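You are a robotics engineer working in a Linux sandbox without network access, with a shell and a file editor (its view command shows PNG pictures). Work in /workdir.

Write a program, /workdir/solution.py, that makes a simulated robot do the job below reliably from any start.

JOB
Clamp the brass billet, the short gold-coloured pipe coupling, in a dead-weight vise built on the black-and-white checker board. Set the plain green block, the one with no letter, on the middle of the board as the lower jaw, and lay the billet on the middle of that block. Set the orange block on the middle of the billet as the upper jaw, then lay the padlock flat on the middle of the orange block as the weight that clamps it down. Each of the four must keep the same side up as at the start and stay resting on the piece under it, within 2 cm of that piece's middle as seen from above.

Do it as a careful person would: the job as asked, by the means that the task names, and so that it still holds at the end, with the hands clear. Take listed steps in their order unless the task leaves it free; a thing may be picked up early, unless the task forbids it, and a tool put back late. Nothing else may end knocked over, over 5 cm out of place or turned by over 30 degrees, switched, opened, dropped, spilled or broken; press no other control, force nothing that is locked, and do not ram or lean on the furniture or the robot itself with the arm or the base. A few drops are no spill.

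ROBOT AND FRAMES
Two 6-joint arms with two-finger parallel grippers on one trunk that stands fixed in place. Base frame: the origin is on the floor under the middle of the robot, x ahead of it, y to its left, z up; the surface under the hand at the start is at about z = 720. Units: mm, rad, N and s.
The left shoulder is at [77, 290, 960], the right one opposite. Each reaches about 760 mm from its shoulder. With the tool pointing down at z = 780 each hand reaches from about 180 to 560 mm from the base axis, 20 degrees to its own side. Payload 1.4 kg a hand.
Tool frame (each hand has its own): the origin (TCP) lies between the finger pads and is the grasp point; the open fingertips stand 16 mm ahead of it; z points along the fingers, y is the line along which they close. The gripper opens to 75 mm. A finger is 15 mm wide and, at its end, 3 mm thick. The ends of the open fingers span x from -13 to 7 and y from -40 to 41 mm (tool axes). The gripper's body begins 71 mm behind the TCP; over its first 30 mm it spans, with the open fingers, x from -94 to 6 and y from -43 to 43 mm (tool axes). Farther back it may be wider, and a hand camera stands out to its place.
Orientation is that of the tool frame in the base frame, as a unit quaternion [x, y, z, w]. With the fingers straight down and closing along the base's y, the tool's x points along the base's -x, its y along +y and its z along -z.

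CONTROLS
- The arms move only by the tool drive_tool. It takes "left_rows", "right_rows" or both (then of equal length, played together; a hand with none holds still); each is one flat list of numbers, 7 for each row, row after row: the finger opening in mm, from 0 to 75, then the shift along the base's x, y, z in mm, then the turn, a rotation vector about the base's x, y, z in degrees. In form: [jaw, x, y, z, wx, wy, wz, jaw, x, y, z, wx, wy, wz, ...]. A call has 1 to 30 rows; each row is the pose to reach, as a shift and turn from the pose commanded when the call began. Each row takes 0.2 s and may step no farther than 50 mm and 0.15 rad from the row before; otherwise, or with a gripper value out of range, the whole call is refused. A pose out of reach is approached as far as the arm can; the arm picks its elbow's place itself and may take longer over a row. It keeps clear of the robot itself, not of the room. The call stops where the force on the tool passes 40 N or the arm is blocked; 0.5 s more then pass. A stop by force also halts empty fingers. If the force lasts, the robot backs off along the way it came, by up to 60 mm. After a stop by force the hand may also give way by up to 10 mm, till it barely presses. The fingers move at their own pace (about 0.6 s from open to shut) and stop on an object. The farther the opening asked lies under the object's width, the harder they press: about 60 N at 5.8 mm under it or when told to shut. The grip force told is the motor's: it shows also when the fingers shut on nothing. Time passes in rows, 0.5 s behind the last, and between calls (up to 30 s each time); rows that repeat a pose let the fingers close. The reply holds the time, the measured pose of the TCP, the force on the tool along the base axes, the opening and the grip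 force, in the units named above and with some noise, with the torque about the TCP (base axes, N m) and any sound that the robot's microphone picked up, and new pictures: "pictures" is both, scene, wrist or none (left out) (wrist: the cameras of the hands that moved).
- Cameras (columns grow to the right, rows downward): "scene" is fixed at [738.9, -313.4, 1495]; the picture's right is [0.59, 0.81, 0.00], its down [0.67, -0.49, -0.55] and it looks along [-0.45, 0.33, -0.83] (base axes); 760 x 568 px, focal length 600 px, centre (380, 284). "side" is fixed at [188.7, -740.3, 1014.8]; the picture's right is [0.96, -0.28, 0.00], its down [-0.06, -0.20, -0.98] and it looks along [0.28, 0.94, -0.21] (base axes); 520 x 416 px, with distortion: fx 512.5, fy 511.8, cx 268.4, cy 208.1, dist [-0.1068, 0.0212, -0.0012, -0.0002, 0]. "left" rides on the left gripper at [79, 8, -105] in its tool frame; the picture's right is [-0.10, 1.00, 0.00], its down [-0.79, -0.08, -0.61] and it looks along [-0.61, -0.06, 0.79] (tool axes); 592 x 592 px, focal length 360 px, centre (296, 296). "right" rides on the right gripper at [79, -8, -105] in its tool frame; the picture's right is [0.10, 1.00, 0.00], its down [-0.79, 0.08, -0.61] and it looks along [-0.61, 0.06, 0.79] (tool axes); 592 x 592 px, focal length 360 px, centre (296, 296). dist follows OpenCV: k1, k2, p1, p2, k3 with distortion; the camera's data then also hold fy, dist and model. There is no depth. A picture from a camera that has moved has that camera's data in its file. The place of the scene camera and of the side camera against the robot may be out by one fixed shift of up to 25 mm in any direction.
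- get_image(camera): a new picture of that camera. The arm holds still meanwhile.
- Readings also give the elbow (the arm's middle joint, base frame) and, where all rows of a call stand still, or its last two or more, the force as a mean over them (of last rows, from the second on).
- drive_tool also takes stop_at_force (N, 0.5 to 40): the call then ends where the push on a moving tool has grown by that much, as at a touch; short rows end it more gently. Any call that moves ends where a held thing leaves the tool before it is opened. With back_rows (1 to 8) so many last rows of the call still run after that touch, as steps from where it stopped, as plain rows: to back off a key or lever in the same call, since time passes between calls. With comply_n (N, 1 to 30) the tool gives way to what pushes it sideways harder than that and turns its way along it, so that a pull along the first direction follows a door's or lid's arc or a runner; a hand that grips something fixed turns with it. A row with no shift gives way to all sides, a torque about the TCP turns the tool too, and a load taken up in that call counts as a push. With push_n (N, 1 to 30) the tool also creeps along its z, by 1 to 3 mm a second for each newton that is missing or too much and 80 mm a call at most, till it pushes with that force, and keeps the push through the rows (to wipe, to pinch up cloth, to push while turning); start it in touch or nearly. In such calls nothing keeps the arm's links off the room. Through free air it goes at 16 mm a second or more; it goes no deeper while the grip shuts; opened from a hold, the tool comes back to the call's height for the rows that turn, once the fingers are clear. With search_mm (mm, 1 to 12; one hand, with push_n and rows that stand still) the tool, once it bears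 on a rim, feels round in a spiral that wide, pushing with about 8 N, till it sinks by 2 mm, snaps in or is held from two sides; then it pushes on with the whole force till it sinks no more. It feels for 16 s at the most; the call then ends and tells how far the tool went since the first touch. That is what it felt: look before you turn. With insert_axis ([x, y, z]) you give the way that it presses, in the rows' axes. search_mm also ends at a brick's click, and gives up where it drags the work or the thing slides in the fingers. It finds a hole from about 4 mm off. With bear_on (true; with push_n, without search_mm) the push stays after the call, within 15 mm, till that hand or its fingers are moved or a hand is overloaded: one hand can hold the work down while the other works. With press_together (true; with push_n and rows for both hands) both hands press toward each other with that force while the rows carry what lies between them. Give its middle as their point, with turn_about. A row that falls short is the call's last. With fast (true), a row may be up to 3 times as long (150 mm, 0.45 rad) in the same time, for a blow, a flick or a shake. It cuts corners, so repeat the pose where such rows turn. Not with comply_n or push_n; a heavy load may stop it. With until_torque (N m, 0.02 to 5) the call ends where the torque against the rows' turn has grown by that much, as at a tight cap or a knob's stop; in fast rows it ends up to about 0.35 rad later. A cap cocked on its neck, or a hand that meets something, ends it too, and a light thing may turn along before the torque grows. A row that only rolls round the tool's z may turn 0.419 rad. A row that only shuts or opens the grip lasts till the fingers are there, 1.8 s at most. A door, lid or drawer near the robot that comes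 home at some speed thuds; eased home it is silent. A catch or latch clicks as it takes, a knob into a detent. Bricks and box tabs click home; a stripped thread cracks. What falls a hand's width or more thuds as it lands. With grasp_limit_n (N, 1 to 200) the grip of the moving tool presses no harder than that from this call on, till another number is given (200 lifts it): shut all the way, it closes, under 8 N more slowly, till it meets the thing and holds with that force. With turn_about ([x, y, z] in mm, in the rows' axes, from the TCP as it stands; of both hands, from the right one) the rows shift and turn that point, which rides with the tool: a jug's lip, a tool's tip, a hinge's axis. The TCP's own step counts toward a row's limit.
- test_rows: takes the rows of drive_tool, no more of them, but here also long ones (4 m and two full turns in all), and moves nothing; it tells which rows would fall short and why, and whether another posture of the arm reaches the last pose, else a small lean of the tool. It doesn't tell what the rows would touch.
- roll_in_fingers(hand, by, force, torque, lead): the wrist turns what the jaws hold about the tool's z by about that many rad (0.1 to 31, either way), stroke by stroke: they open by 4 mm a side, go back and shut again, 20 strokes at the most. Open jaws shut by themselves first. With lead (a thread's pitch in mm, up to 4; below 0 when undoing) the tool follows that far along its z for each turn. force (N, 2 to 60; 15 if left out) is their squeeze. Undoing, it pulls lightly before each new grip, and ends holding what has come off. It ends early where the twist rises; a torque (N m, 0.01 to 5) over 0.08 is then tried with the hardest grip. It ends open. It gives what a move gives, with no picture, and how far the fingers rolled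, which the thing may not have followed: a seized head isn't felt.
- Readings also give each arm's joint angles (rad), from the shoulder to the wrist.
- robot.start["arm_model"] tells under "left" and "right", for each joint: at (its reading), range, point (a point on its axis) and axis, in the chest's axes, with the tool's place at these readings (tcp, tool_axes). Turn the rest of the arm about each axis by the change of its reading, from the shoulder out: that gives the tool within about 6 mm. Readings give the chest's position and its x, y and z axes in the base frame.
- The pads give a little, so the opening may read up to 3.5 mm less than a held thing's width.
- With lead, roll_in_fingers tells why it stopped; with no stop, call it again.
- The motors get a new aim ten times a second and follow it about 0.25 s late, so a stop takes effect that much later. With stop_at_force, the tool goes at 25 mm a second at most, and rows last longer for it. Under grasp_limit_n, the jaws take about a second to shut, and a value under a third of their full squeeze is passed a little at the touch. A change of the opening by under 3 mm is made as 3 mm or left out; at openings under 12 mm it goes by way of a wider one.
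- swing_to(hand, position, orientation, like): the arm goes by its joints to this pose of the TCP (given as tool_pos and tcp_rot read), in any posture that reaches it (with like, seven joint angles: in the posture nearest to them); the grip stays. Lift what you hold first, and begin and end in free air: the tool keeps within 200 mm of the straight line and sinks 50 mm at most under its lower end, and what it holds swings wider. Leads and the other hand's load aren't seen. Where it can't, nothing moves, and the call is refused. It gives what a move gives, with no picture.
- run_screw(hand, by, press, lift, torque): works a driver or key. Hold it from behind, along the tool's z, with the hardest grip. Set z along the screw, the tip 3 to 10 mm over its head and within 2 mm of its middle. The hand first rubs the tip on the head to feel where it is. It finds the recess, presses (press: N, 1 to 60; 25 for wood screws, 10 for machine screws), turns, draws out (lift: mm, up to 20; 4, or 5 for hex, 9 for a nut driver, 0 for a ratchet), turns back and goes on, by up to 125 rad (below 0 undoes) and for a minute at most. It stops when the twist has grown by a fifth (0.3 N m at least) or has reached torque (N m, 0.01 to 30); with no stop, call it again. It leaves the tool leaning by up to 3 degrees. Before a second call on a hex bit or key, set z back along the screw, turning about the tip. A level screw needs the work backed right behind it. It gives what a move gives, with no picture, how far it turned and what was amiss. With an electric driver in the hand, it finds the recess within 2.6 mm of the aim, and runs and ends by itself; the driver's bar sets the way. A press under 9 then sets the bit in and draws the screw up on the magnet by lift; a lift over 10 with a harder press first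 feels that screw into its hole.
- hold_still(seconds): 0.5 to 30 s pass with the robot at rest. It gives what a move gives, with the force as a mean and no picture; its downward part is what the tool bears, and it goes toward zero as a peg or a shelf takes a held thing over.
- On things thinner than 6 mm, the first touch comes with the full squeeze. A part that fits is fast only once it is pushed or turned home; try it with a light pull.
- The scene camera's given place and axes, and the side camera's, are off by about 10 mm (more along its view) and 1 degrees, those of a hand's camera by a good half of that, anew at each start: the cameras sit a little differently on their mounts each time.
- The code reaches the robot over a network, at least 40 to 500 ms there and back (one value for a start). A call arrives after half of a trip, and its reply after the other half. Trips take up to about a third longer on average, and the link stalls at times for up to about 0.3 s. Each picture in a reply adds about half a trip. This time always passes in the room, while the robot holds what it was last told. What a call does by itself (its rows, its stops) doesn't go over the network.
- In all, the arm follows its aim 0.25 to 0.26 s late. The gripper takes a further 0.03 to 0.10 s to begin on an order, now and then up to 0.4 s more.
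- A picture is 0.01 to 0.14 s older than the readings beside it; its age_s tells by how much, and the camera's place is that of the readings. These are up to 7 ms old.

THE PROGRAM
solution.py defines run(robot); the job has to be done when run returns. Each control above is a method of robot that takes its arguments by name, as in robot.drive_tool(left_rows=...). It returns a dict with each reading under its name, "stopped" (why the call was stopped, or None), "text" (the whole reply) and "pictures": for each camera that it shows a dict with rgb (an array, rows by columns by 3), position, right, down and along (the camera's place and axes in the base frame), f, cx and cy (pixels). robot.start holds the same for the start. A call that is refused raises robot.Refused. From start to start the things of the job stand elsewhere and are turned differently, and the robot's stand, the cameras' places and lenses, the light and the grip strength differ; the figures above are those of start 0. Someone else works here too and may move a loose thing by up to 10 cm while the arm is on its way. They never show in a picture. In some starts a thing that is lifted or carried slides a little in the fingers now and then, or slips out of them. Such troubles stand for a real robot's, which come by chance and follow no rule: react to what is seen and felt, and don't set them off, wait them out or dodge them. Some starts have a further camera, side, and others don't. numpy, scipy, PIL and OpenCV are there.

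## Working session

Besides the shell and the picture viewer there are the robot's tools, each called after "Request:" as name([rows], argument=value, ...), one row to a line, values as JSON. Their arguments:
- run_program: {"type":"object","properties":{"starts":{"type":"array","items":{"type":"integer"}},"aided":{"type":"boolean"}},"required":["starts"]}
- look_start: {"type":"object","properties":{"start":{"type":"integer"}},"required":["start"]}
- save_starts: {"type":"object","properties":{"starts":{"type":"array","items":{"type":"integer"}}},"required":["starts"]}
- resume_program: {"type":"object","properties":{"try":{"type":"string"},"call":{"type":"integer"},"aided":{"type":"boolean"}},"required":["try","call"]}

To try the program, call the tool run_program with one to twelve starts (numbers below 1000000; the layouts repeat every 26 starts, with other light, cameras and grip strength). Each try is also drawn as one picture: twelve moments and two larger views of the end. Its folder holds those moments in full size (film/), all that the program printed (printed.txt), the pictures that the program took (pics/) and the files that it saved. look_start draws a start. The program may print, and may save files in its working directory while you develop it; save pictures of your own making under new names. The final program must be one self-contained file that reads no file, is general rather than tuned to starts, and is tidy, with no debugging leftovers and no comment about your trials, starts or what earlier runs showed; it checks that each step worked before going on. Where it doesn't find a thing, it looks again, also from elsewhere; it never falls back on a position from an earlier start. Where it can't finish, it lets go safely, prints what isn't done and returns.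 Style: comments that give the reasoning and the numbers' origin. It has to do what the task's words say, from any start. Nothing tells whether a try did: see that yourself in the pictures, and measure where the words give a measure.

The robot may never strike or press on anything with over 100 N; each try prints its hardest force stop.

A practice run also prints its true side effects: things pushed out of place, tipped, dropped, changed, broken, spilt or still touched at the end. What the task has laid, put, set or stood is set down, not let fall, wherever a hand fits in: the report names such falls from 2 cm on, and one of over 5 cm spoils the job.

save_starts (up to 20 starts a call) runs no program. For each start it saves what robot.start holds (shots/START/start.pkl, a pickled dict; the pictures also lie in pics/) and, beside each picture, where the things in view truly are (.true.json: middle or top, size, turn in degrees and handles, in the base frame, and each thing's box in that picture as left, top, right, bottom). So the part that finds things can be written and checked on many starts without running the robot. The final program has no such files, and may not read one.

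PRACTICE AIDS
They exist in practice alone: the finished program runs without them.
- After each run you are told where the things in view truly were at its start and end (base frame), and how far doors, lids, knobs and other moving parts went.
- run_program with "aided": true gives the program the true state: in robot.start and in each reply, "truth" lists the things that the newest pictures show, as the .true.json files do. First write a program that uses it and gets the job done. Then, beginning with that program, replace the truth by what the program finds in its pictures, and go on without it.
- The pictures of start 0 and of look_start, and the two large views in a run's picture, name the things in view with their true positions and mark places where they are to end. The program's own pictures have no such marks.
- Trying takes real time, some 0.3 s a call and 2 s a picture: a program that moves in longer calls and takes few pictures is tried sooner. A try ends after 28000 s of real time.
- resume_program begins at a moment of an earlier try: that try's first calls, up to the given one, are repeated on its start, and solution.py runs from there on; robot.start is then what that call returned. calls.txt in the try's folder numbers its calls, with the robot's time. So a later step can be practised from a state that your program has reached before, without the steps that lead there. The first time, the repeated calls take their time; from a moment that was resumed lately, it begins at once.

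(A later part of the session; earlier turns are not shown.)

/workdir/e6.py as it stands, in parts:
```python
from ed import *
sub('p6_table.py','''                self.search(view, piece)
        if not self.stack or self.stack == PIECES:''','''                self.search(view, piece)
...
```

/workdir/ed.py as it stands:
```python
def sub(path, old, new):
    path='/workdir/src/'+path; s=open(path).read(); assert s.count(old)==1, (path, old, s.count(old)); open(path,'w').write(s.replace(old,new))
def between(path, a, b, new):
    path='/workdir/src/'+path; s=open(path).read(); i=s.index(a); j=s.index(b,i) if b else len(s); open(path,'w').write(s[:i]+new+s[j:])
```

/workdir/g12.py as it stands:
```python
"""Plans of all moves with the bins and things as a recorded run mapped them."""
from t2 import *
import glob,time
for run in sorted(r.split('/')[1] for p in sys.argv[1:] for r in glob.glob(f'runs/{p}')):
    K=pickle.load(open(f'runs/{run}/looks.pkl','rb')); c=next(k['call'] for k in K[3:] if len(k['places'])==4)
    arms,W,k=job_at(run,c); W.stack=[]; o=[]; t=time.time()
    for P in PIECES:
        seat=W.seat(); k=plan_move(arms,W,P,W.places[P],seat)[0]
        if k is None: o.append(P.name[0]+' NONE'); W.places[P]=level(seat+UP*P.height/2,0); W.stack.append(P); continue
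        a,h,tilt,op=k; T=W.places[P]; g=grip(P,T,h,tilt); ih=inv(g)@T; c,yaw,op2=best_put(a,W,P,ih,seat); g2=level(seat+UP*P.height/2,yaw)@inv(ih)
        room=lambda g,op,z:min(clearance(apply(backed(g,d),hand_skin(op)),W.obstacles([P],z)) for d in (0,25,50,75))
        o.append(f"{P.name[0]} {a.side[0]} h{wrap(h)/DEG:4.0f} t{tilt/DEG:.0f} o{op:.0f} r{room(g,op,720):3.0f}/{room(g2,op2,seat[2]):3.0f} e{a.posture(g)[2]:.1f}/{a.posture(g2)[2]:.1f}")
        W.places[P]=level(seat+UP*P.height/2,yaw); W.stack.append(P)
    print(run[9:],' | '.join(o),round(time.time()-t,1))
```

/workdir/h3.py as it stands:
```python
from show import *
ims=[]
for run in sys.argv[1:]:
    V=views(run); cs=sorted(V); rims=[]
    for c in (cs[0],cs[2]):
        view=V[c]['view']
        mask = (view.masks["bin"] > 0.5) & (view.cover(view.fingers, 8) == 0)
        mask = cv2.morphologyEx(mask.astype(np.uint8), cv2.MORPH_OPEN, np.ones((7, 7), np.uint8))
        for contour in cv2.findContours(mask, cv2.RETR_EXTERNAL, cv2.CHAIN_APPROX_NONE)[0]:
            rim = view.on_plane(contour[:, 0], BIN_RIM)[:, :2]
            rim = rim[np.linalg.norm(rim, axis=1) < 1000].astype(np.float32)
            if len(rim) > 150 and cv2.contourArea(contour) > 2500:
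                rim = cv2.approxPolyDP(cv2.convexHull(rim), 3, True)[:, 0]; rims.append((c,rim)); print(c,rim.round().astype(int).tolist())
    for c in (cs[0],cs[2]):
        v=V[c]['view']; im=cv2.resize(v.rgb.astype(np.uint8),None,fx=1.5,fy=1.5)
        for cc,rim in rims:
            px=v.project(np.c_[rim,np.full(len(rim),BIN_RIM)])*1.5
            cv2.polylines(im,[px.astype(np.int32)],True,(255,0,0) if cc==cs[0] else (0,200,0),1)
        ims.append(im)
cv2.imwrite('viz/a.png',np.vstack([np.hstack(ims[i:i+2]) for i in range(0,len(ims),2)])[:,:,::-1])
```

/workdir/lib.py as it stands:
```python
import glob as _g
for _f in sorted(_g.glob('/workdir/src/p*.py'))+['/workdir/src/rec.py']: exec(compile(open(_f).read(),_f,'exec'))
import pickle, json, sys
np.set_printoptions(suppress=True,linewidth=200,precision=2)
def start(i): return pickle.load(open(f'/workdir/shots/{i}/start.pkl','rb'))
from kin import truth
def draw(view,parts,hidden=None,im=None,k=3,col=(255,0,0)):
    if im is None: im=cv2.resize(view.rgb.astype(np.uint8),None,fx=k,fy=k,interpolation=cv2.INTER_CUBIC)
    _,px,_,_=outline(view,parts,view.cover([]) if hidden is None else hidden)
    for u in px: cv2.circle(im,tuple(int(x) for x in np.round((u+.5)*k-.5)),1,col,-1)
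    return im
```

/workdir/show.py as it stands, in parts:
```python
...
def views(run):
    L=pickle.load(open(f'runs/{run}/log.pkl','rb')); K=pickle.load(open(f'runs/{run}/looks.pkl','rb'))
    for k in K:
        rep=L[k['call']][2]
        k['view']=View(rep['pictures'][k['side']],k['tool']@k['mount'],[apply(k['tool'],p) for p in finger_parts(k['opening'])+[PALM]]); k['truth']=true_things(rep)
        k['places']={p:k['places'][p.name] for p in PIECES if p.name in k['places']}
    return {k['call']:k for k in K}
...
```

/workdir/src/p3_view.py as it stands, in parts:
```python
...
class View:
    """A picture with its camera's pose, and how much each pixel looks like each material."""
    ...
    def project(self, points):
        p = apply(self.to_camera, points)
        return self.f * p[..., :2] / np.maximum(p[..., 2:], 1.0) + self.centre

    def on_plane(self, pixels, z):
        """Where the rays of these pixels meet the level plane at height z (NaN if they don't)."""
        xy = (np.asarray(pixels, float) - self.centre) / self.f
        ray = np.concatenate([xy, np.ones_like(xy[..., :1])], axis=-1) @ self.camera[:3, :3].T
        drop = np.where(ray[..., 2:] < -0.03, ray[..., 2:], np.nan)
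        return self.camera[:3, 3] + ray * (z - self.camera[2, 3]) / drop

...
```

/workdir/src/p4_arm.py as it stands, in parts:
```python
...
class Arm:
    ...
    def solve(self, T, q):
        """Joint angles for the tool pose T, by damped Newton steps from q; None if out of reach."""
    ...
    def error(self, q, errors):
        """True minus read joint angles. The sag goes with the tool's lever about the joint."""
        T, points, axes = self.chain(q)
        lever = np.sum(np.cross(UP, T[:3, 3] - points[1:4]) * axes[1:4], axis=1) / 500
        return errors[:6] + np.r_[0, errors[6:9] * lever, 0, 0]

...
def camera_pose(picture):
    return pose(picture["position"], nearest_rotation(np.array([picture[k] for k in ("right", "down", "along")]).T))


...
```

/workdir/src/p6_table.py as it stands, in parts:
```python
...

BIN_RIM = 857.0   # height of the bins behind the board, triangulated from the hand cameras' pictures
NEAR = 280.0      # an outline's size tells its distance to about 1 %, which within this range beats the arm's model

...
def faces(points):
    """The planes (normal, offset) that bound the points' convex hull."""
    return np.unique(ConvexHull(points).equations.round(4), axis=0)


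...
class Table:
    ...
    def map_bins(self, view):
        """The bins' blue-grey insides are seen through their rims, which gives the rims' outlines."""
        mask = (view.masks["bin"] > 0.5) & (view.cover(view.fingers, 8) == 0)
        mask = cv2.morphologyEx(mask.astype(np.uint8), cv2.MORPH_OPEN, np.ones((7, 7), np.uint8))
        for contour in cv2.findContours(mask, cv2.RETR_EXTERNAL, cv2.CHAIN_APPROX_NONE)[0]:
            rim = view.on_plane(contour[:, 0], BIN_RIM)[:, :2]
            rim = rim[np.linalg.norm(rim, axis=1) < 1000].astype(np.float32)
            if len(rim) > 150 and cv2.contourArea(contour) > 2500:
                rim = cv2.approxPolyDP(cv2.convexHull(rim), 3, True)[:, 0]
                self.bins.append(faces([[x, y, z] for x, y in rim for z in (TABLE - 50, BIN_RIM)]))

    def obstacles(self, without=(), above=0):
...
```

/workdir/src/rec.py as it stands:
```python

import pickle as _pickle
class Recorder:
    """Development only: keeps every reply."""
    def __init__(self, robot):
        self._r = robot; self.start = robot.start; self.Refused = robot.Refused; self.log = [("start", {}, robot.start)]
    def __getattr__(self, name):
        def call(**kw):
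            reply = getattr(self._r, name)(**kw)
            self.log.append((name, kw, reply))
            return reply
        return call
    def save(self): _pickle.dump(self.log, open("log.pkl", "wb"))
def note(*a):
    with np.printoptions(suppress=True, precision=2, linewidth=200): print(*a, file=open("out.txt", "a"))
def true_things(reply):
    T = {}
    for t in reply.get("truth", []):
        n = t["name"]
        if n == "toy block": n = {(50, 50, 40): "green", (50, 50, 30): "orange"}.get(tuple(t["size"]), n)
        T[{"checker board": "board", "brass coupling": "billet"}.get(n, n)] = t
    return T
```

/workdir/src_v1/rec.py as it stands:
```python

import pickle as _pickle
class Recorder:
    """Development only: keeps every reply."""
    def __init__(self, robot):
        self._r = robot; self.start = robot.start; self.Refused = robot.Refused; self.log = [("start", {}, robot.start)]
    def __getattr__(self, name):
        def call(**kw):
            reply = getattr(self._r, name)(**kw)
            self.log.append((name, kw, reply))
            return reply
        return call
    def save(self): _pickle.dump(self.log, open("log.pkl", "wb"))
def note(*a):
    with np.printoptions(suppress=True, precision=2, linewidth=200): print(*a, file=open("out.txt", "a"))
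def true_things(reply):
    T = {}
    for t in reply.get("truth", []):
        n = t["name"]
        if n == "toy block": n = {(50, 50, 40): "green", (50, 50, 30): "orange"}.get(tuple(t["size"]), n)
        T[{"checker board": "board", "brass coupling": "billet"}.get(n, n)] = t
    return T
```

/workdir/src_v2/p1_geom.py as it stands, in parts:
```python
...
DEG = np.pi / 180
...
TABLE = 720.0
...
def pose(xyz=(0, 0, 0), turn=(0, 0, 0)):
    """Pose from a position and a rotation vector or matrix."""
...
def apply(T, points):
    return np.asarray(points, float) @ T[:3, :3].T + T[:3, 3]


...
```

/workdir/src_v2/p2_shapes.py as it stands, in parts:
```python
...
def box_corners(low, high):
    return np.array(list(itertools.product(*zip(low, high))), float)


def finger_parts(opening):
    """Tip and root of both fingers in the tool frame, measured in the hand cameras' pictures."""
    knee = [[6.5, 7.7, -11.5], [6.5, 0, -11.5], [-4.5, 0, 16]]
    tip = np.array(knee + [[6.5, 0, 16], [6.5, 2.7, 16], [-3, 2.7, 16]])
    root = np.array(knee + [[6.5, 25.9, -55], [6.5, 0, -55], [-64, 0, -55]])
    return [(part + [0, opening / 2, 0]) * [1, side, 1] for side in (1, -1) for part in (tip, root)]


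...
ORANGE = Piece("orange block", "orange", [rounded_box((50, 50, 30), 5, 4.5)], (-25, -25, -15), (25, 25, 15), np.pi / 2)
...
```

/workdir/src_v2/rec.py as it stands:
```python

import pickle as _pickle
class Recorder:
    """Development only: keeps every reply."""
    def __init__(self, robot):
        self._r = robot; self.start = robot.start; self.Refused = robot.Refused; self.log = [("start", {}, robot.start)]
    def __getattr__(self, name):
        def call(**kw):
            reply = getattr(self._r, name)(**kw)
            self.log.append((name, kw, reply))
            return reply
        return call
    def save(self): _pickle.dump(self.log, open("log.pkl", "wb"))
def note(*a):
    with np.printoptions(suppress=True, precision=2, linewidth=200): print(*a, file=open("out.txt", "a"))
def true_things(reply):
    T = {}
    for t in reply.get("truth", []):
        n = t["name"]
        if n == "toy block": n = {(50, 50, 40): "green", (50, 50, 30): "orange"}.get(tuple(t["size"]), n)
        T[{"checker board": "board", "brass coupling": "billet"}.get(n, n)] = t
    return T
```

View /workdir/viz/a.png

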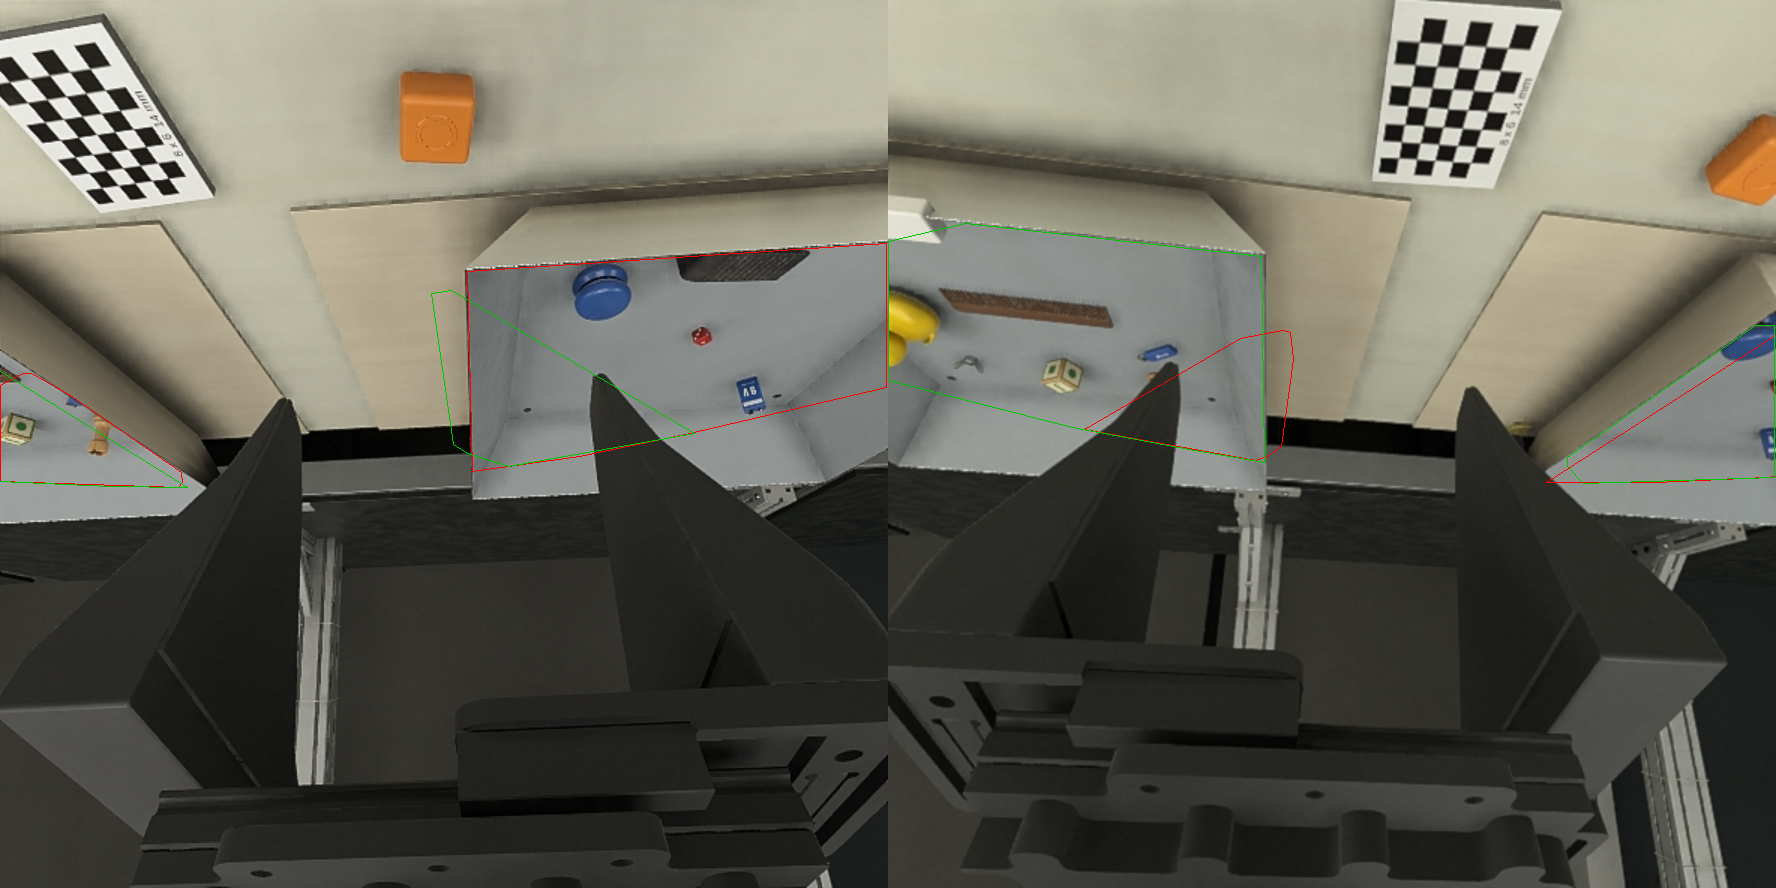

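```bash
cd /workdir && cat > h4.py <<'EOF'
from show import *
run=sys.argv[1]
L=pickle.load(open(f'runs/{run}/log.pkl','rb'))
V=views(run); cs=sorted(V)
for c in cs: print(c,V[c]['side'],V[c]['view'].camera[:3,3].round(),V[c]['view'].camera[:3,2].round(2),end=' | ')
ims=[]
for c in map(int,sys.argv[2:]):
    v=V[c]['view']; im=v.rgb.astype(np.uint8).copy(); im=cv2.resize(im,None,fx=2,fy=2,interpolation=cv2.INTER_CUBIC); cv2.putText(im,str(c),(5,22),0,0.8,(255,0,0),2); ims.append(im)
if ims: cv2.imwrite('viz/a.png',np.hstack(ims)[:,:,::-1])
EOF
python3 h4.py 013_start14 ; echo; python3 h4.py 013_start1; grep TAKE runs/013_start14/out.txt runs/013_start1/out.txt
```

```text
30 left [ 314.  174. 1088.] [ 0.92 -0.06 -0.39] | 32 left [ 248.  160. 1109.] [ 0.63 -0.06 -0.77] | 35 right [ 315. -174. 1085.] [ 0.92  0.06 -0.39] | 37 right [ 250. -160. 1105.] [ 0.64  0.06 -0.76] | 41 left [274. 241. 841.] [ 0.76 -0.57 -0.31] | 43 left [288. 239. 827.] [ 0.75 -0.59 -0.31] | 45 left [317. 220. 779.] [ 0.75 -0.59 -0.31] | 48 left [318. 217. 795.] [ 0.75 -0.58 -0.3 ] | 50 left [457.  53. 787.] [ 0.99 -0.07 -0.11] | 52 left [458.  54. 780.] [ 0.99 -0.07 -0.16] | 54 left [458.  53. 775.] [ 0.99 -0.06 -0.16] | 57 left [407.  52. 825.] [ 0.99 -0.06 -0.15] | 60 left [211.  40. 838.] [ 0.95 -0.04 -0.3 ] | 62 left [231.  38. 812.] [ 0.95 -0.03 -0.31] | 64 left [254.  38. 777.] [ 0.95 -0.03 -0.3 ] | 67 left [255.  37. 792.] [ 0.95 -0.02 -0.31] | 69 left [478. 122. 860.] [ 0.79 -0.53 -0.31] | 71 left [476. 119. 843.] [ 0.78 -0.53 -0.33] | 73 left [476. 119. 842.] [ 0.78 -0.53 -0.32] | 76 left [441. 139. 903.] [ 0.79 -0.53 -0.32] | 79 left [414. 236. 841.] [ 0.83 -0.46 -0.31] | 81 left [435. 230. 817.] [ 0.83 -0.47 -0.3 ] | 83 left [458. 219. 779.] [ 0.82 -0.48 -0.3 ] | 86 left [459. 219. 793.]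 [ 0.82 -0.48 -0.31] | 88 left [474. 117. 886.] [ 0.79 -0.52 -0.34] | 90 left [476. 117. 877.] [ 0.77 -0.51 -0.38] | 92 left [476. 117. 876.] [ 0.77 -0.51 -0.38] | 94 left [476. 116. 875.] [ 0.77 -0.51 -0.39] | 96 left [476. 116. 871.] [ 0.77 -0.51 -0.39] | 99 left [444. 135. 934.] [ 0.77 -0.51 -0.39] | 102 left [210. -60. 839.] [ 0.95 -0.05 -0.31] | 104 left [238. -58. 797.] [ 0.95 -0.04 -0.3 ] | 106 left [254. -59. 775.] [ 0.95 -0.04 -0.3 ] | 108 left [254. -57. 774.] [ 0.95 -0.04 -0.31] | 111 left [252. -53. 784.] [ 0.94 -0.04 -0.32] | 113 left [466. 123. 898.] [ 0.79 -0.52 -0.33] | 115 left [466. 123. 885.] [ 0.78 -0.53 -0.33] | 117 left [466. 123. 888.] [ 0.78 -0.53 -0.33] | 119 left [467. 122. 885.] [ 0.79 -0.53 -0.32] | 121 left [467. 122. 883.] [ 0.79 -0.53 -0.32] | 124 left [435. 142. 944.] [ 0.8  -0.53 -0.29] | 126 left [400.  30. 990.] [ 0.95 -0.01 -0.31] | 
30 left [ 309.  176. 1099.] [ 0.92 -0.05 -0.39] | 32 left [ 250.  163. 1121.] [ 0.64 -0.05 -0.77] | 35 right [ 314. -178. 1101.] [ 0.92  0.06 -0.39] | 37 right [ 255. -163. 1120.] [ 0.64  0.06 -0.76] | 40 right [389. -25. 871.] [ 0.38  0.84 -0.38] | 42 right [395. -14. 849.] [ 0.36  0.85 -0.38] | 44 right [408.  10. 803.] [ 0.36  0.85 -0.38] | 47 right [407.  10. 815.] [ 0.36  0.85 -0.39] | 49 right [ 460. -120.  837.] [ 0.77  0.51 -0.39] | 51 right [ 465. -116.  827.] [ 0.76  0.5  -0.41] | 53 right [ 465. -116.  820.] [ 0.76  0.5  -0.41] | 56 right [ 434. -134.  884.] [ 0.76  0.5  -0.41] | 59 right [227.   7. 868.] [ 0.92  0.06 -0.39] | 61 right [249.  10. 833.] [ 0.92  0.07 -0.38] | 63 right [267.  13. 800.] [ 0.92  0.06 -0.38] | 66 right [268.  13. 812.] [ 0.92  0.05 -0.39] | 68 right [ 458. -121.  872.] [ 0.77  0.51 -0.39] | 70 right [ 461. -119.  857.] [ 0.77  0.51 -0.39] | 72 right [ 461. -119.  852.]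 [ 0.77  0.51 -0.38] | 75 right [ 429. -137.  915.] [ 0.77  0.51 -0.38] | 79 left [434.  45. 816.] [ 0.91  0.4  -0.14] | 81 left [449.  49. 804.] [ 0.9   0.41 -0.14] | 83 left [481.  65. 766.] [ 0.9   0.41 -0.14] | 86 left [482.  65. 776.] [ 0.9   0.41 -0.14] | 88 left [445.  42. 863.] [ 0.83 -0.54 -0.15] | 90 left [442.  39. 847.] [ 0.83 -0.54 -0.15] | 92 left [442.  39. 843.] [ 0.83 -0.54 -0.14] | 95 left [397.  64. 894.] [ 0.83 -0.54 -0.15] | 99 right [244. -95. 861.] [ 0.92  0.06 -0.38] | 101 right [269. -94. 821.] [ 0.92  0.06 -0.38] | 105 right [244. -95. 863.] [ 0.92  0.07 -0.38] | 107 right [ 284. -162.  909.] [ 0.72  0.51 -0.47] | 110 right [252. -24. 862.] [ 0.92  0.06 -0.38] | 112 right [277. -24. 820.] [ 0.92  0.05 -0.39] | 114 right [290. -23. 797.] [ 0.92  0.05 -0.39] | 117 right [287. -26. 808.] [ 0.91  0.04 -0.4 ] | 119 right [ 454. -121.  925.] [ 0.77  0.5  -0.4 ] | 121 right [ 455. -121.  909.] [ 0.76  0.51 -0.4 ] | 123 right [ 457. -120.  915.] [ 0.76  0.51 -0.39] | 125 right [ 456. -120.  907.] [ 0.77  0.5  -0.39] | 127 right [ 456. -119.  906.] [ 0.77  0.5  -0.39] | 130 right [ 427. -137.  972.] [ 0.78  0.51 -0.38] | 132 right [ 429. -114. 1018.] [ 0.76  0.45 -0.46] | runs/013_start14/out.txt:[37 97s] TAKE green block left heading -33 tilt 35 open 75.0 [417.2 136.0 739.6 56.8 0.2 -0.0]
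runs/013_start14/out.txt:[57 142s] TAKE billet left heading 2 tilt 35 open 75.0 [390.5 33.9 733.1 -178.3 0.0 -0.1]
runs/013_start14/out.txt:[76 178s] TAKE orange block left heading -25 tilt 35 open 64 [572.0 152.2 734.9 -25.1 -0.1 0.1]
runs/013_start14/out.txt:[99 217s] TAKE padlock left heading 1 tilt 35 open 75.0 [392.0 -63.5 727.6 1.3 -0.2 0.0]
runs/013_start1/out.txt:[37 96s] TAKE green block right heading 62 tilt 30 open 75.0 [453.4 125.9 739.7 -27.7 -0.1 0.1]
runs/013_start1/out.txt:[56 137s] TAKE billet right heading 0 tilt 30 open 75.0 [394.4 19.9 733.4 -0.2 -0.0 0.0]
runs/013_start1/out.txt:[75 171s] TAKE orange block left heading 27 tilt 45 open 75.0 [619.4 127.2 732.5 27.2 -0.0 -0.0]
runs/013_start1/out.txt:[95 212s] TAKE padlock right heading 0 tilt 30 open 75.0 [412.8 -80.9 724.9 0.2 -0.1 -0.1]
runs/013_start1/out.txt:[107 238s] TAKE padlock right heading 0 tilt 30 open 75.0 [421.0 -11.8 725.2 -0.3 0.0 0.0]
```

```bash
cd /workdir && python3 h4.py 013_start1 30 79 83 >/dev/null
```

```text
(no output)
```

View /workdir/viz/a.png

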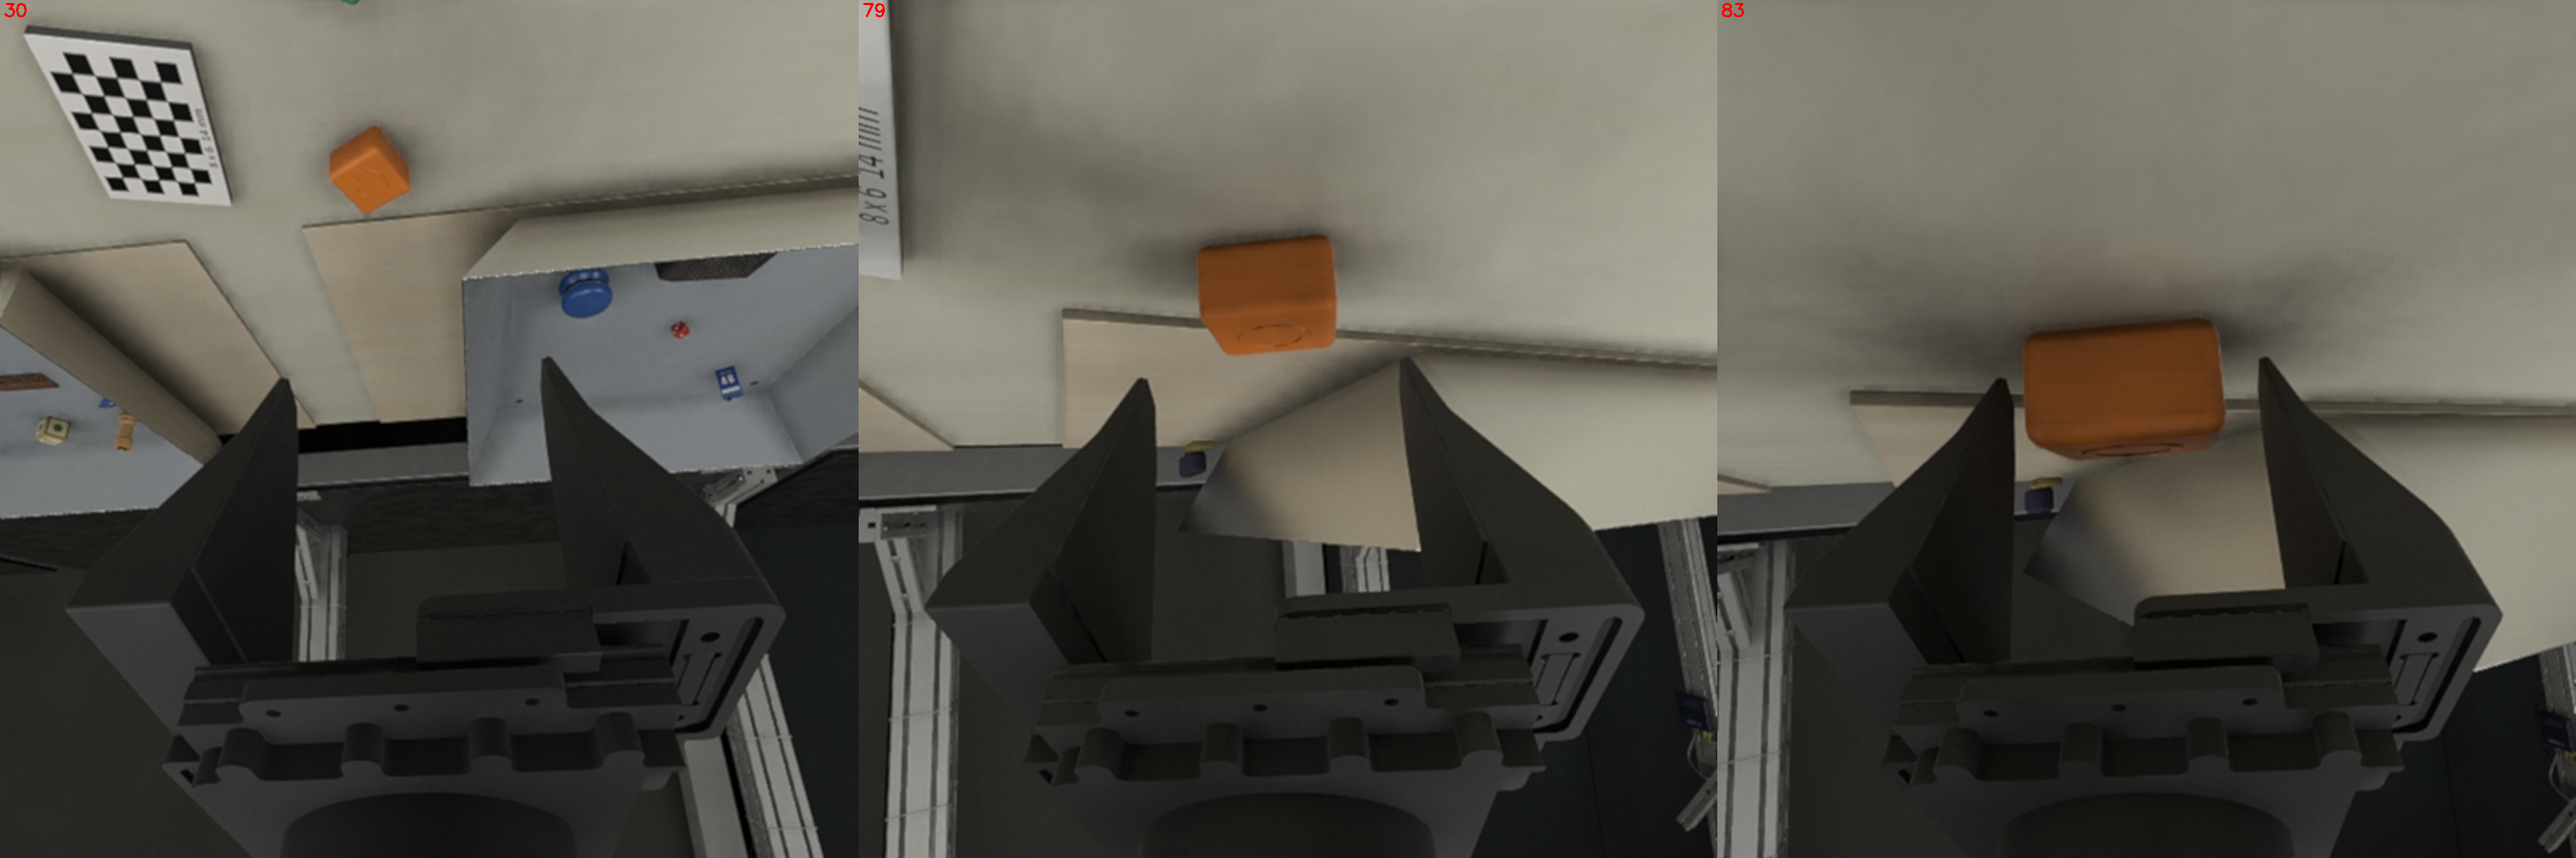

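```bash
cd /workdir && cat > h5.py <<'EOF'
from show import *
V=views('013_start1')
def tri(obs):
    A=np.zeros((3,3)); b=np.zeros(3); rays=[]
    for c,u in obs:
        v=V[c]['view']; d=v.camera[:3,:3]@np.r_[(np.array(u)-v.centre)/v.f,1]; d/=np.linalg.norm(d); M=np.eye(3)-np.outer(d,d); A+=M; b+=M@v.camera[:3,3]; rays.append((M,v.camera[:3,3]))
    p=np.linalg.solve(A,b); return p.round(1),[round(np.linalg.norm(M@(p-o)),1) for M,o in rays]
s=592/858.67
f=lambda x,y,k:((x-858.67*k)*s-.25,y*s-.25)
print('rim',tri([(30,f(464,279,0)),(79,f(1420,551,1))]))
print('far rim',tri([(30,f(472,485,0)),(79,f(1180,529,1)),(83,f(2024,573,2))]))
print('base',tri([(30,f(520,221,0)),(79,f(1400,360,1))]), V[30]['view'].on_plane(np.array(f(520,221,0)),725))
print('plate',tri([(30,f(304,228,0)),(79,f(1064,318,1)),(83,f(1852,404,2))]))
print('plate low',tri([(79,f(1064,310,1)),(83,f(1852,392,2))]))
print(V[79]['places'][ORANGE][:3,3])
EOF
python3 h5.py; python3 h3.py 013_start1 013_start7 013_start12 013_start14 013_start18 013_start20 013_start21 013_start22 013_start25 | cut -c1-150
```

```text
rim (array([628.7, 190.8, 840.6]), [np.float64(0.2), np.float64(0.2)])
far rim (array([1159.8,  194.8,  842.4]), [np.float64(2.1), np.float64(1.5), np.float64(3.0)])
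base (array([698.8, 248.7, 727.1]), [np.float64(5.4), np.float64(5.4)]) [694.81 251.8  725.  ]
plate (array([676.4,  47.4, 727.2]), [np.float64(0.9), np.float64(0.3), np.float64(0.6)])
plate low (array([676.8,  47. , 723.4]), [np.float64(0.3), np.float64(0.3)])
[619.72 123.86 734.56]
30 [[624, -164], [908, -414], [969, -225], [919, -178], [885, -162], [744, -158]]
30 [[611, 460], [608, 270], [612, 192], [979, 191], [957, 273], [914, 401], [806, 588]]
35 [[630, 167], [868, 174], [899, 190], [961, 253], [906, 414]]
35 [[643, -476], [809, -583], [907, -414], [960, -276], [979, -183], [921, -180], [618, -187], [618, -367]]
30 [[679, -163], [695, -224], [905, -411], [969, -231], [915, -178], [886, -162], [728, -158]]
30 [[612, 446], [609, 274], [613, 191], [914, 188], [978, 192], [955, 287], [909, 409], [814, 576]]
35 [[628, 162], [915, 167], [953, 185], [974, 205], [906, 417]]
35 [[640, -455], [820, -568], [912, -402], [949, -300], [979, -183], [617, -187], [616, -361]]
30 [[598, -117], [597, -133], [910, -413], [969, -239], [861, -132], [837, -119], [681, -113]]
30 [[602, 444], [597, 301], [600, 235], [895, 228], [971, 231], [961, 276], [917, 395], [813, 580]]
35 [[908, 416], [681, 215], [682, 210], [965, 203], [977, 209]]
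35 [[620, -459], [811, -584], [925, -364], [962, -269], [982, -147], [597, -145], [597, -325]]
30 [[633, -149], [630, -176], [903, -419], [978, -180], [956, -161], [918, -143]]
30 [[597, 435], [598, 288], [603, 204], [973, 212], [955, 286], [920, 383], [815, 573]]
35 [[640, 175], [956, 182], [980, 194], [905, 416], [639, 179]]
35 [[645, -465], [815, -574], [922, -380], [957, -284], [981, -162], [613, -173], [616, -254]]
30 [[625, -156], [624, -160], [906, -412], [966, -243], [896, -170], [860, -153], [679, -152]]
30 [[592, 425], [598, 200], [975, 209], [953, 301], [899, 435], [819, 572]]
35 [[654, 177], [933, 185], [977, 211], [909, 407]]
35 [[819, -571], [917, -394], [954, -293], [981, -169], [606, -176], [609, -365], [646, -418], [752, -528]]
30 [[680, -209], [905, -412], [978, -205], [972, -202]]
30 [[600, 449], [596, 142], [872, 136], [989, 139], [955, 276], [923, 372], [810, 584]]
35 [[600, 112], [875, 114], [903, 127], [976, 191], [902, 419], [599, 152], [596, 125]]
35 [[622, -447], [663, -486], [811, -583], [904, -421], [970, -241], [861, -237], [598, -238], [597, -297]]
30 [[627, -160], [627, -164], [907, -413], [972, -225], [922, -176], [888, -158], [693, -155]]
30 [[552, 400], [554, 192], [976, 195], [952, 292], [908, 406], [817, 571]]
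35 [[632, 168], [878, 172], [911, 189], [964, 243], [905, 416]]
35 [[584, -428], [814, -574], [910, -414], [956, -285], [980, -180], [560, -184], [561, -364]]
30 [[652, -170], [650, -179], [909, -407], [975, -212], [959, -196], [916, -173]]
30 [[658, 479], [651, 267], [653, 186], [980, 181], [955, 286], [920, 391], [812, 580]]
35 [[652, 156], [893, 157], [922, 172], [973, 219], [909, 411], [650, 182]]
35 [[815, -574], [913, -407], [952, -291], [976, -199], [927, -195], [648, -195], [648, -384], [712, -507]]
30 [[903, -415], [967, -240], [705, -233], [704, -238]]
30 [[627, 448], [616, 229], [616, 125], [991, 110], [954, 296], [919, 393], [818, 571]]
35 [[614, 95], [801, 91], [825, 103], [885, 159], [968, 244], [912, 397], [617, 139]]
35 [[608, -257], [604, -443], [813, -579], [915, -401], [717, -260]]
```

```bash
cd /workdir && ls runs/013_start19/film | head -20; python3 - <<'EOF'
from lib import *
ims=[]
for i in (0,1,2,3,4,5,6,7):
    try: s=start(i)
    except Exception: continue
    if 'side' not in s['pictures']: continue
    p=s['pictures']['side']; v=View(p,camera_pose(p))
    T=pose(s['right_tool_pos'],Rotation.from_quat(s['right_tcp_rot']).as_matrix())
    k=4; im=cv2.resize(p['rgb'],None,fx=k,fy=k,interpolation=cv2.INTER_CUBIC)
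    im=(255*(im/255.)**0.6).astype(np.uint8)
    for part in finger_parts(75)+[box_corners(l,h) for l,h in [((-94, -43, -125), (6, 43, -65)), ((-120, -55, -215), (6, 55, -125)),((6, -15, -130), (80, 15, -95)), ((64, -24, -120), (94, 24, -90))]]:
        px=v.project(apply(T,part))*k; cv2.polylines(im,[cv2.convexHull(px.astype(np.int32))],True,(255,0,0),1)
    c=(v.project(apply(T,[0,0,-80]))*k).astype(int); 
    im=np.pad(im,((500,500),(500,500),(0,0)))[c[1]+100:c[1]+900,c[0]+100:c[0]+900]; ims.append(im)
    if len(ims)==3: break
cv2.imwrite('viz/a.png',np.hstack(ims)[:,:,::-1])
EOF
```

```text
00_0s.png
01_15s.png
02_37s.png
03_55s.png
04_75s.png
05_99s.png
06_117s.png
07_150s.png
08_179s.png
09_213s.png
10_267s.png
11_310s.png
```

View /workdir/viz/a.png

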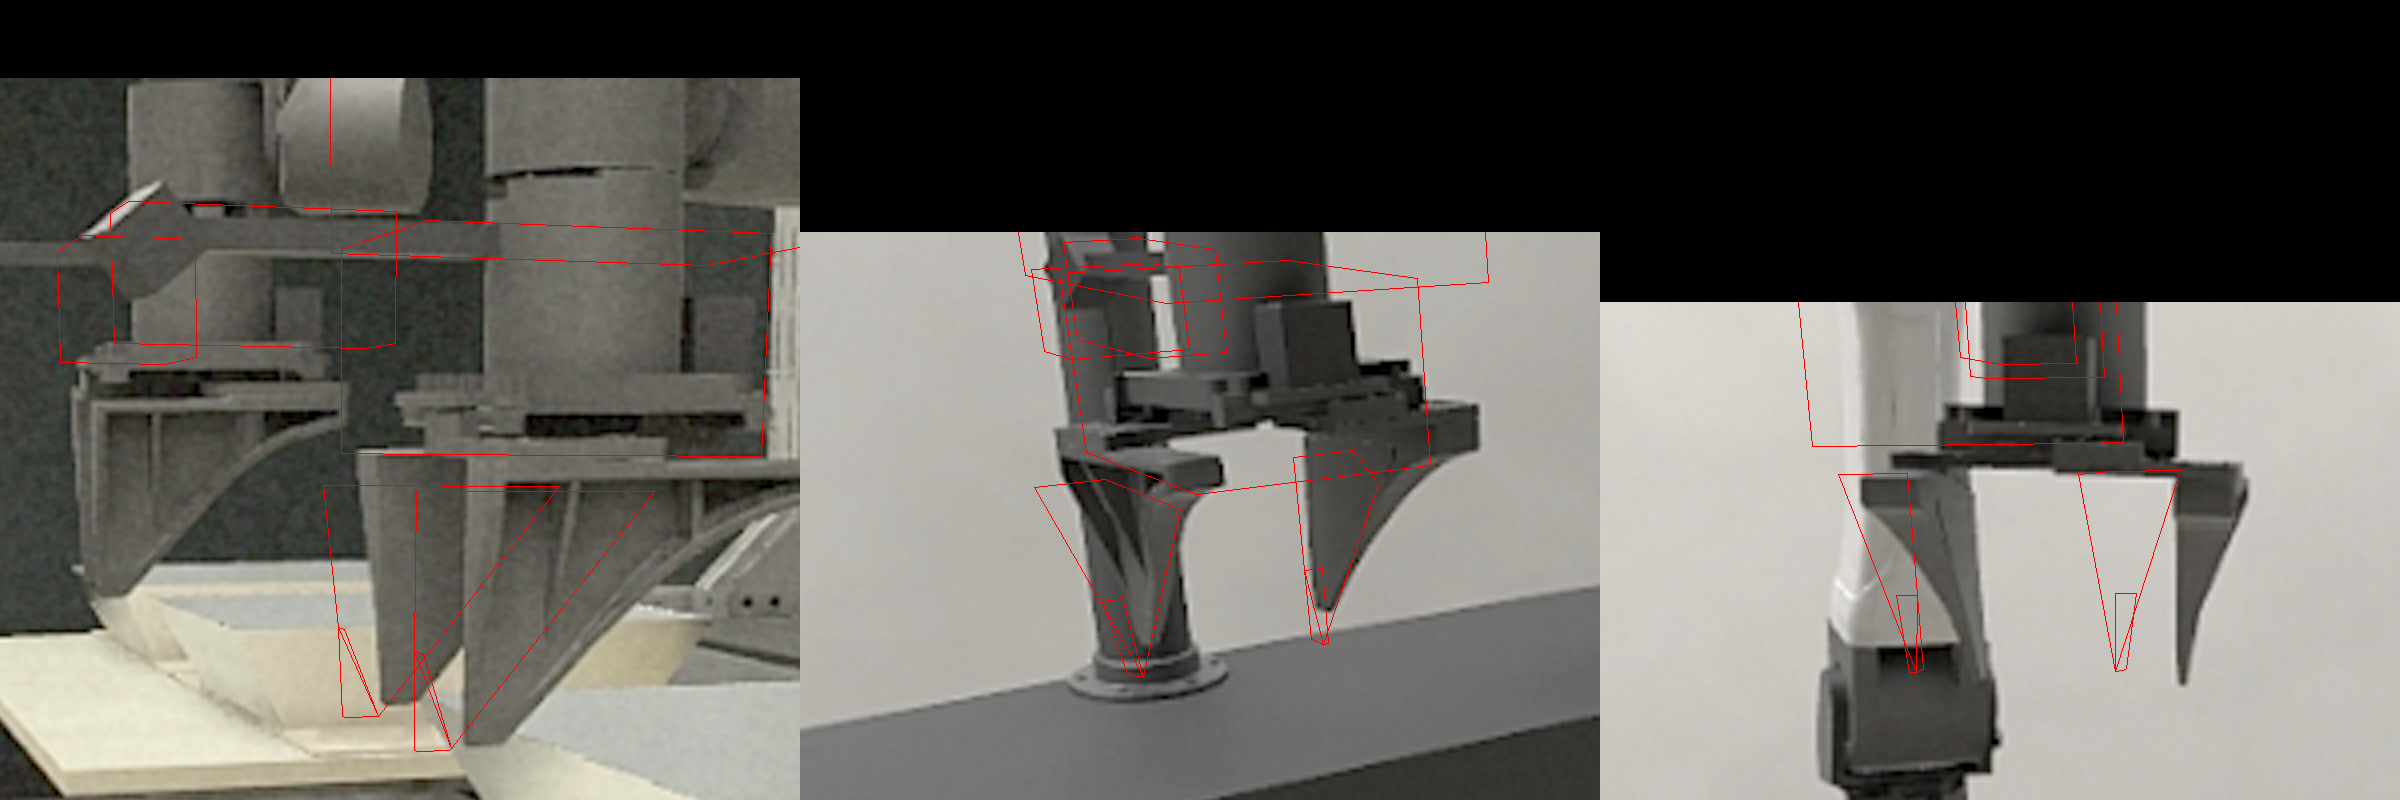

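```bash
cd /workdir && cat > e7.py <<'EOF'
from ed import *
sub('p6_table.py','''BIN_RIM = 857.0   # height of the bins behind the board, triangulated from the hand cameras' pictures
''','''# The bins behind the board, triangulated in the hand cameras' pictures: their rims' height, and how far their walls lean out.
BIN_RIM, BIN_LEAN = 841.0, 25 * DEG
''')
sub('p6_table.py','''                self.bins.append(faces([[x, y, z] for x, y in rim for z in (TABLE - 50, BIN_RIM)]))
''','''                lines = faces(rim)
                walls = np.c_[lines[:, :2], np.full(len(lines), -np.tan(BIN_LEAN)), lines[:, 2] + BIN_RIM * np.tan(BIN_LEAN)]
                # 5 mm are added all round for the map's error.
                self.bins.append(np.r_[walls * np.cos(BIN_LEAN), [[0, 0, 1, -BIN_RIM]]] - [0, 0, 0, 5])
''')
sub('p6_table.py','((64, -24, -120), (94, 24, -90))','((62, -24, -140), (100, 24, -95))')
EOF
python3 e7.py && ./build.sh && python3 h3.py 013_start19 013_start25 013_start12| cut -c1-150 && python3 g12.py '013_*'
```

```text
30 [[702, -205], [701, -212], [717, -247], [909, -417], [971, -216], [960, -212], [745, -202]]
30 [[629, 453], [621, 176], [981, 167], [953, 298], [912, 400], [818, 575]]
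35 [[641, 172], [928, 169], [958, 185], [979, 203], [905, 423], [639, 186]]
35 [[633, -455], [819, -566], [909, -414], [951, -301], [975, -211], [614, -202], [609, -391]]
30 [[903, -419], [958, -270], [732, -261], [731, -266]]
30 [[814, 574], [648, 467], [637, 233], [637, 122], [933, 107], [994, 108], [954, 296], [919, 386]]
35 [[634, 113], [833, 109], [860, 123], [895, 153], [970, 230], [912, 401], [638, 161]]
35 [[627, -262], [623, -461], [809, -583], [916, -398], [744, -266]]
30 [[617, -137], [615, -154], [905, -413], [970, -226], [898, -153], [872, -139], [706, -133]]
30 [[621, 462], [616, 309], [620, 239], [970, 233], [960, 276], [920, 383], [810, 583]]
35 [[907, 420], [707, 242], [707, 237], [969, 234]]
35 [[641, -479], [808, -587], [930, -358], [961, -269], [986, -146], [617, -143], [617, -335]]
1 g r h  62 t30 o75 r 29/ 33 e1.0/1.2 | b r h  -0 t30 o75 r 30/ 34 e1.7/1.1 | o l h  28 t45 o64 r  8/ 57 e1.1/1.3 | p r h   0 t30 o75 r 45/ 41 e2.1/1.1 4.8
12 g r h  86 t35 o75 r 38/ 12 e1.6/1.1 | b r h  -0 t30 o75 r 38/ 18 e1.5/1.1 | o l h  11 t45 o75 r 34/ 35 e1.6/0.9 | p r h  -1 t30 o75 r 29/ 25 e2.4/1.0 6.3
14 g l h -33 t35 o75 r 38/ 25 e2.3/1.1 | b l h   1 t30 o75 r 23/ 46 e2.0/0.9 | o l h -27 t35 o64 r  9/ 47 e1.6/1.0 | p l h   2 t30 o75 r 24/ 48 e1.5/0.8 6.0
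18 g r h  46 t20 o64 r 17/ 24 e1.1/1.1 | b r h   1 t20 o75 r 42/ 24 e1.4/1.1 | o l h -28 t45 o75 r 29/ 55 e1.5/1.1 | p r h   1 t25 o75 r 36/ 29 e2.3/1.2 3.9
19 g r h  65 t25 o75 r 45/ 31 e1.0/1.1 | b r h  -2 t25 o75 r 40/ 29 e1.5/1.0 | o l h -10 t45 o75 r  3/ 48 e1.7/1.0 | p r h  -1 t25 o75 r 33/ 32 e2.3/0.9 3.4
20 g r h  24 t20 o75 r 27/ 25 e1.2/1.2 | b r h  -0 t20 o75 r 46/ 25 e1.7/1.1 | o r h  57 t40 o75 r 14/ 31 e0.7/1.7 | p r h  -0 t20 o75 r 45/ 28 e2.3/1.0 2.2
21 g r h 102 t25 o75 r 28/ 19 e1.3/1.6 | b r h   1 t10 o75 r 29/ 24 e1.4/1.1 | o r h  19 t30 o75 r 32/ 23 e1.0/1.7 | p r h  -0 t15 o75 r 28/ 26 e1.9/1.2 3.7
22 g r h  20 t30 o75 r 25/ 26 e1.1/1.0 | b r h  -1 t30 o75 r 28/ 23 e1.1/1.0 | o NONE | p r h  -1 t30 o75 r 72/ 29 e2.1/0.9 3.1
25 g r h  46 t30 o75 r 38/ 40 e1.7/1.2 | b r h  -2 t30 o75 r 59/ 56 e2.0/1.1 | o l h -27 t45 o75 r 36/ 57 e1.8/1.0 | p r h  -2 t30 o75 r 83/ 67 e2.2/1.1 4.4
7 g l h -28 t35 o75 r 39/ 33 e2.3/1.0 | b l h   0 t35 o75 r 45/ 44 e1.7/1.0 | o l h -29 t45 o75 r 16/ 45 e1.8/1.3 | p r h  -0 t35 o75 r 11/ 63 e2.5/0.9 6.0
```

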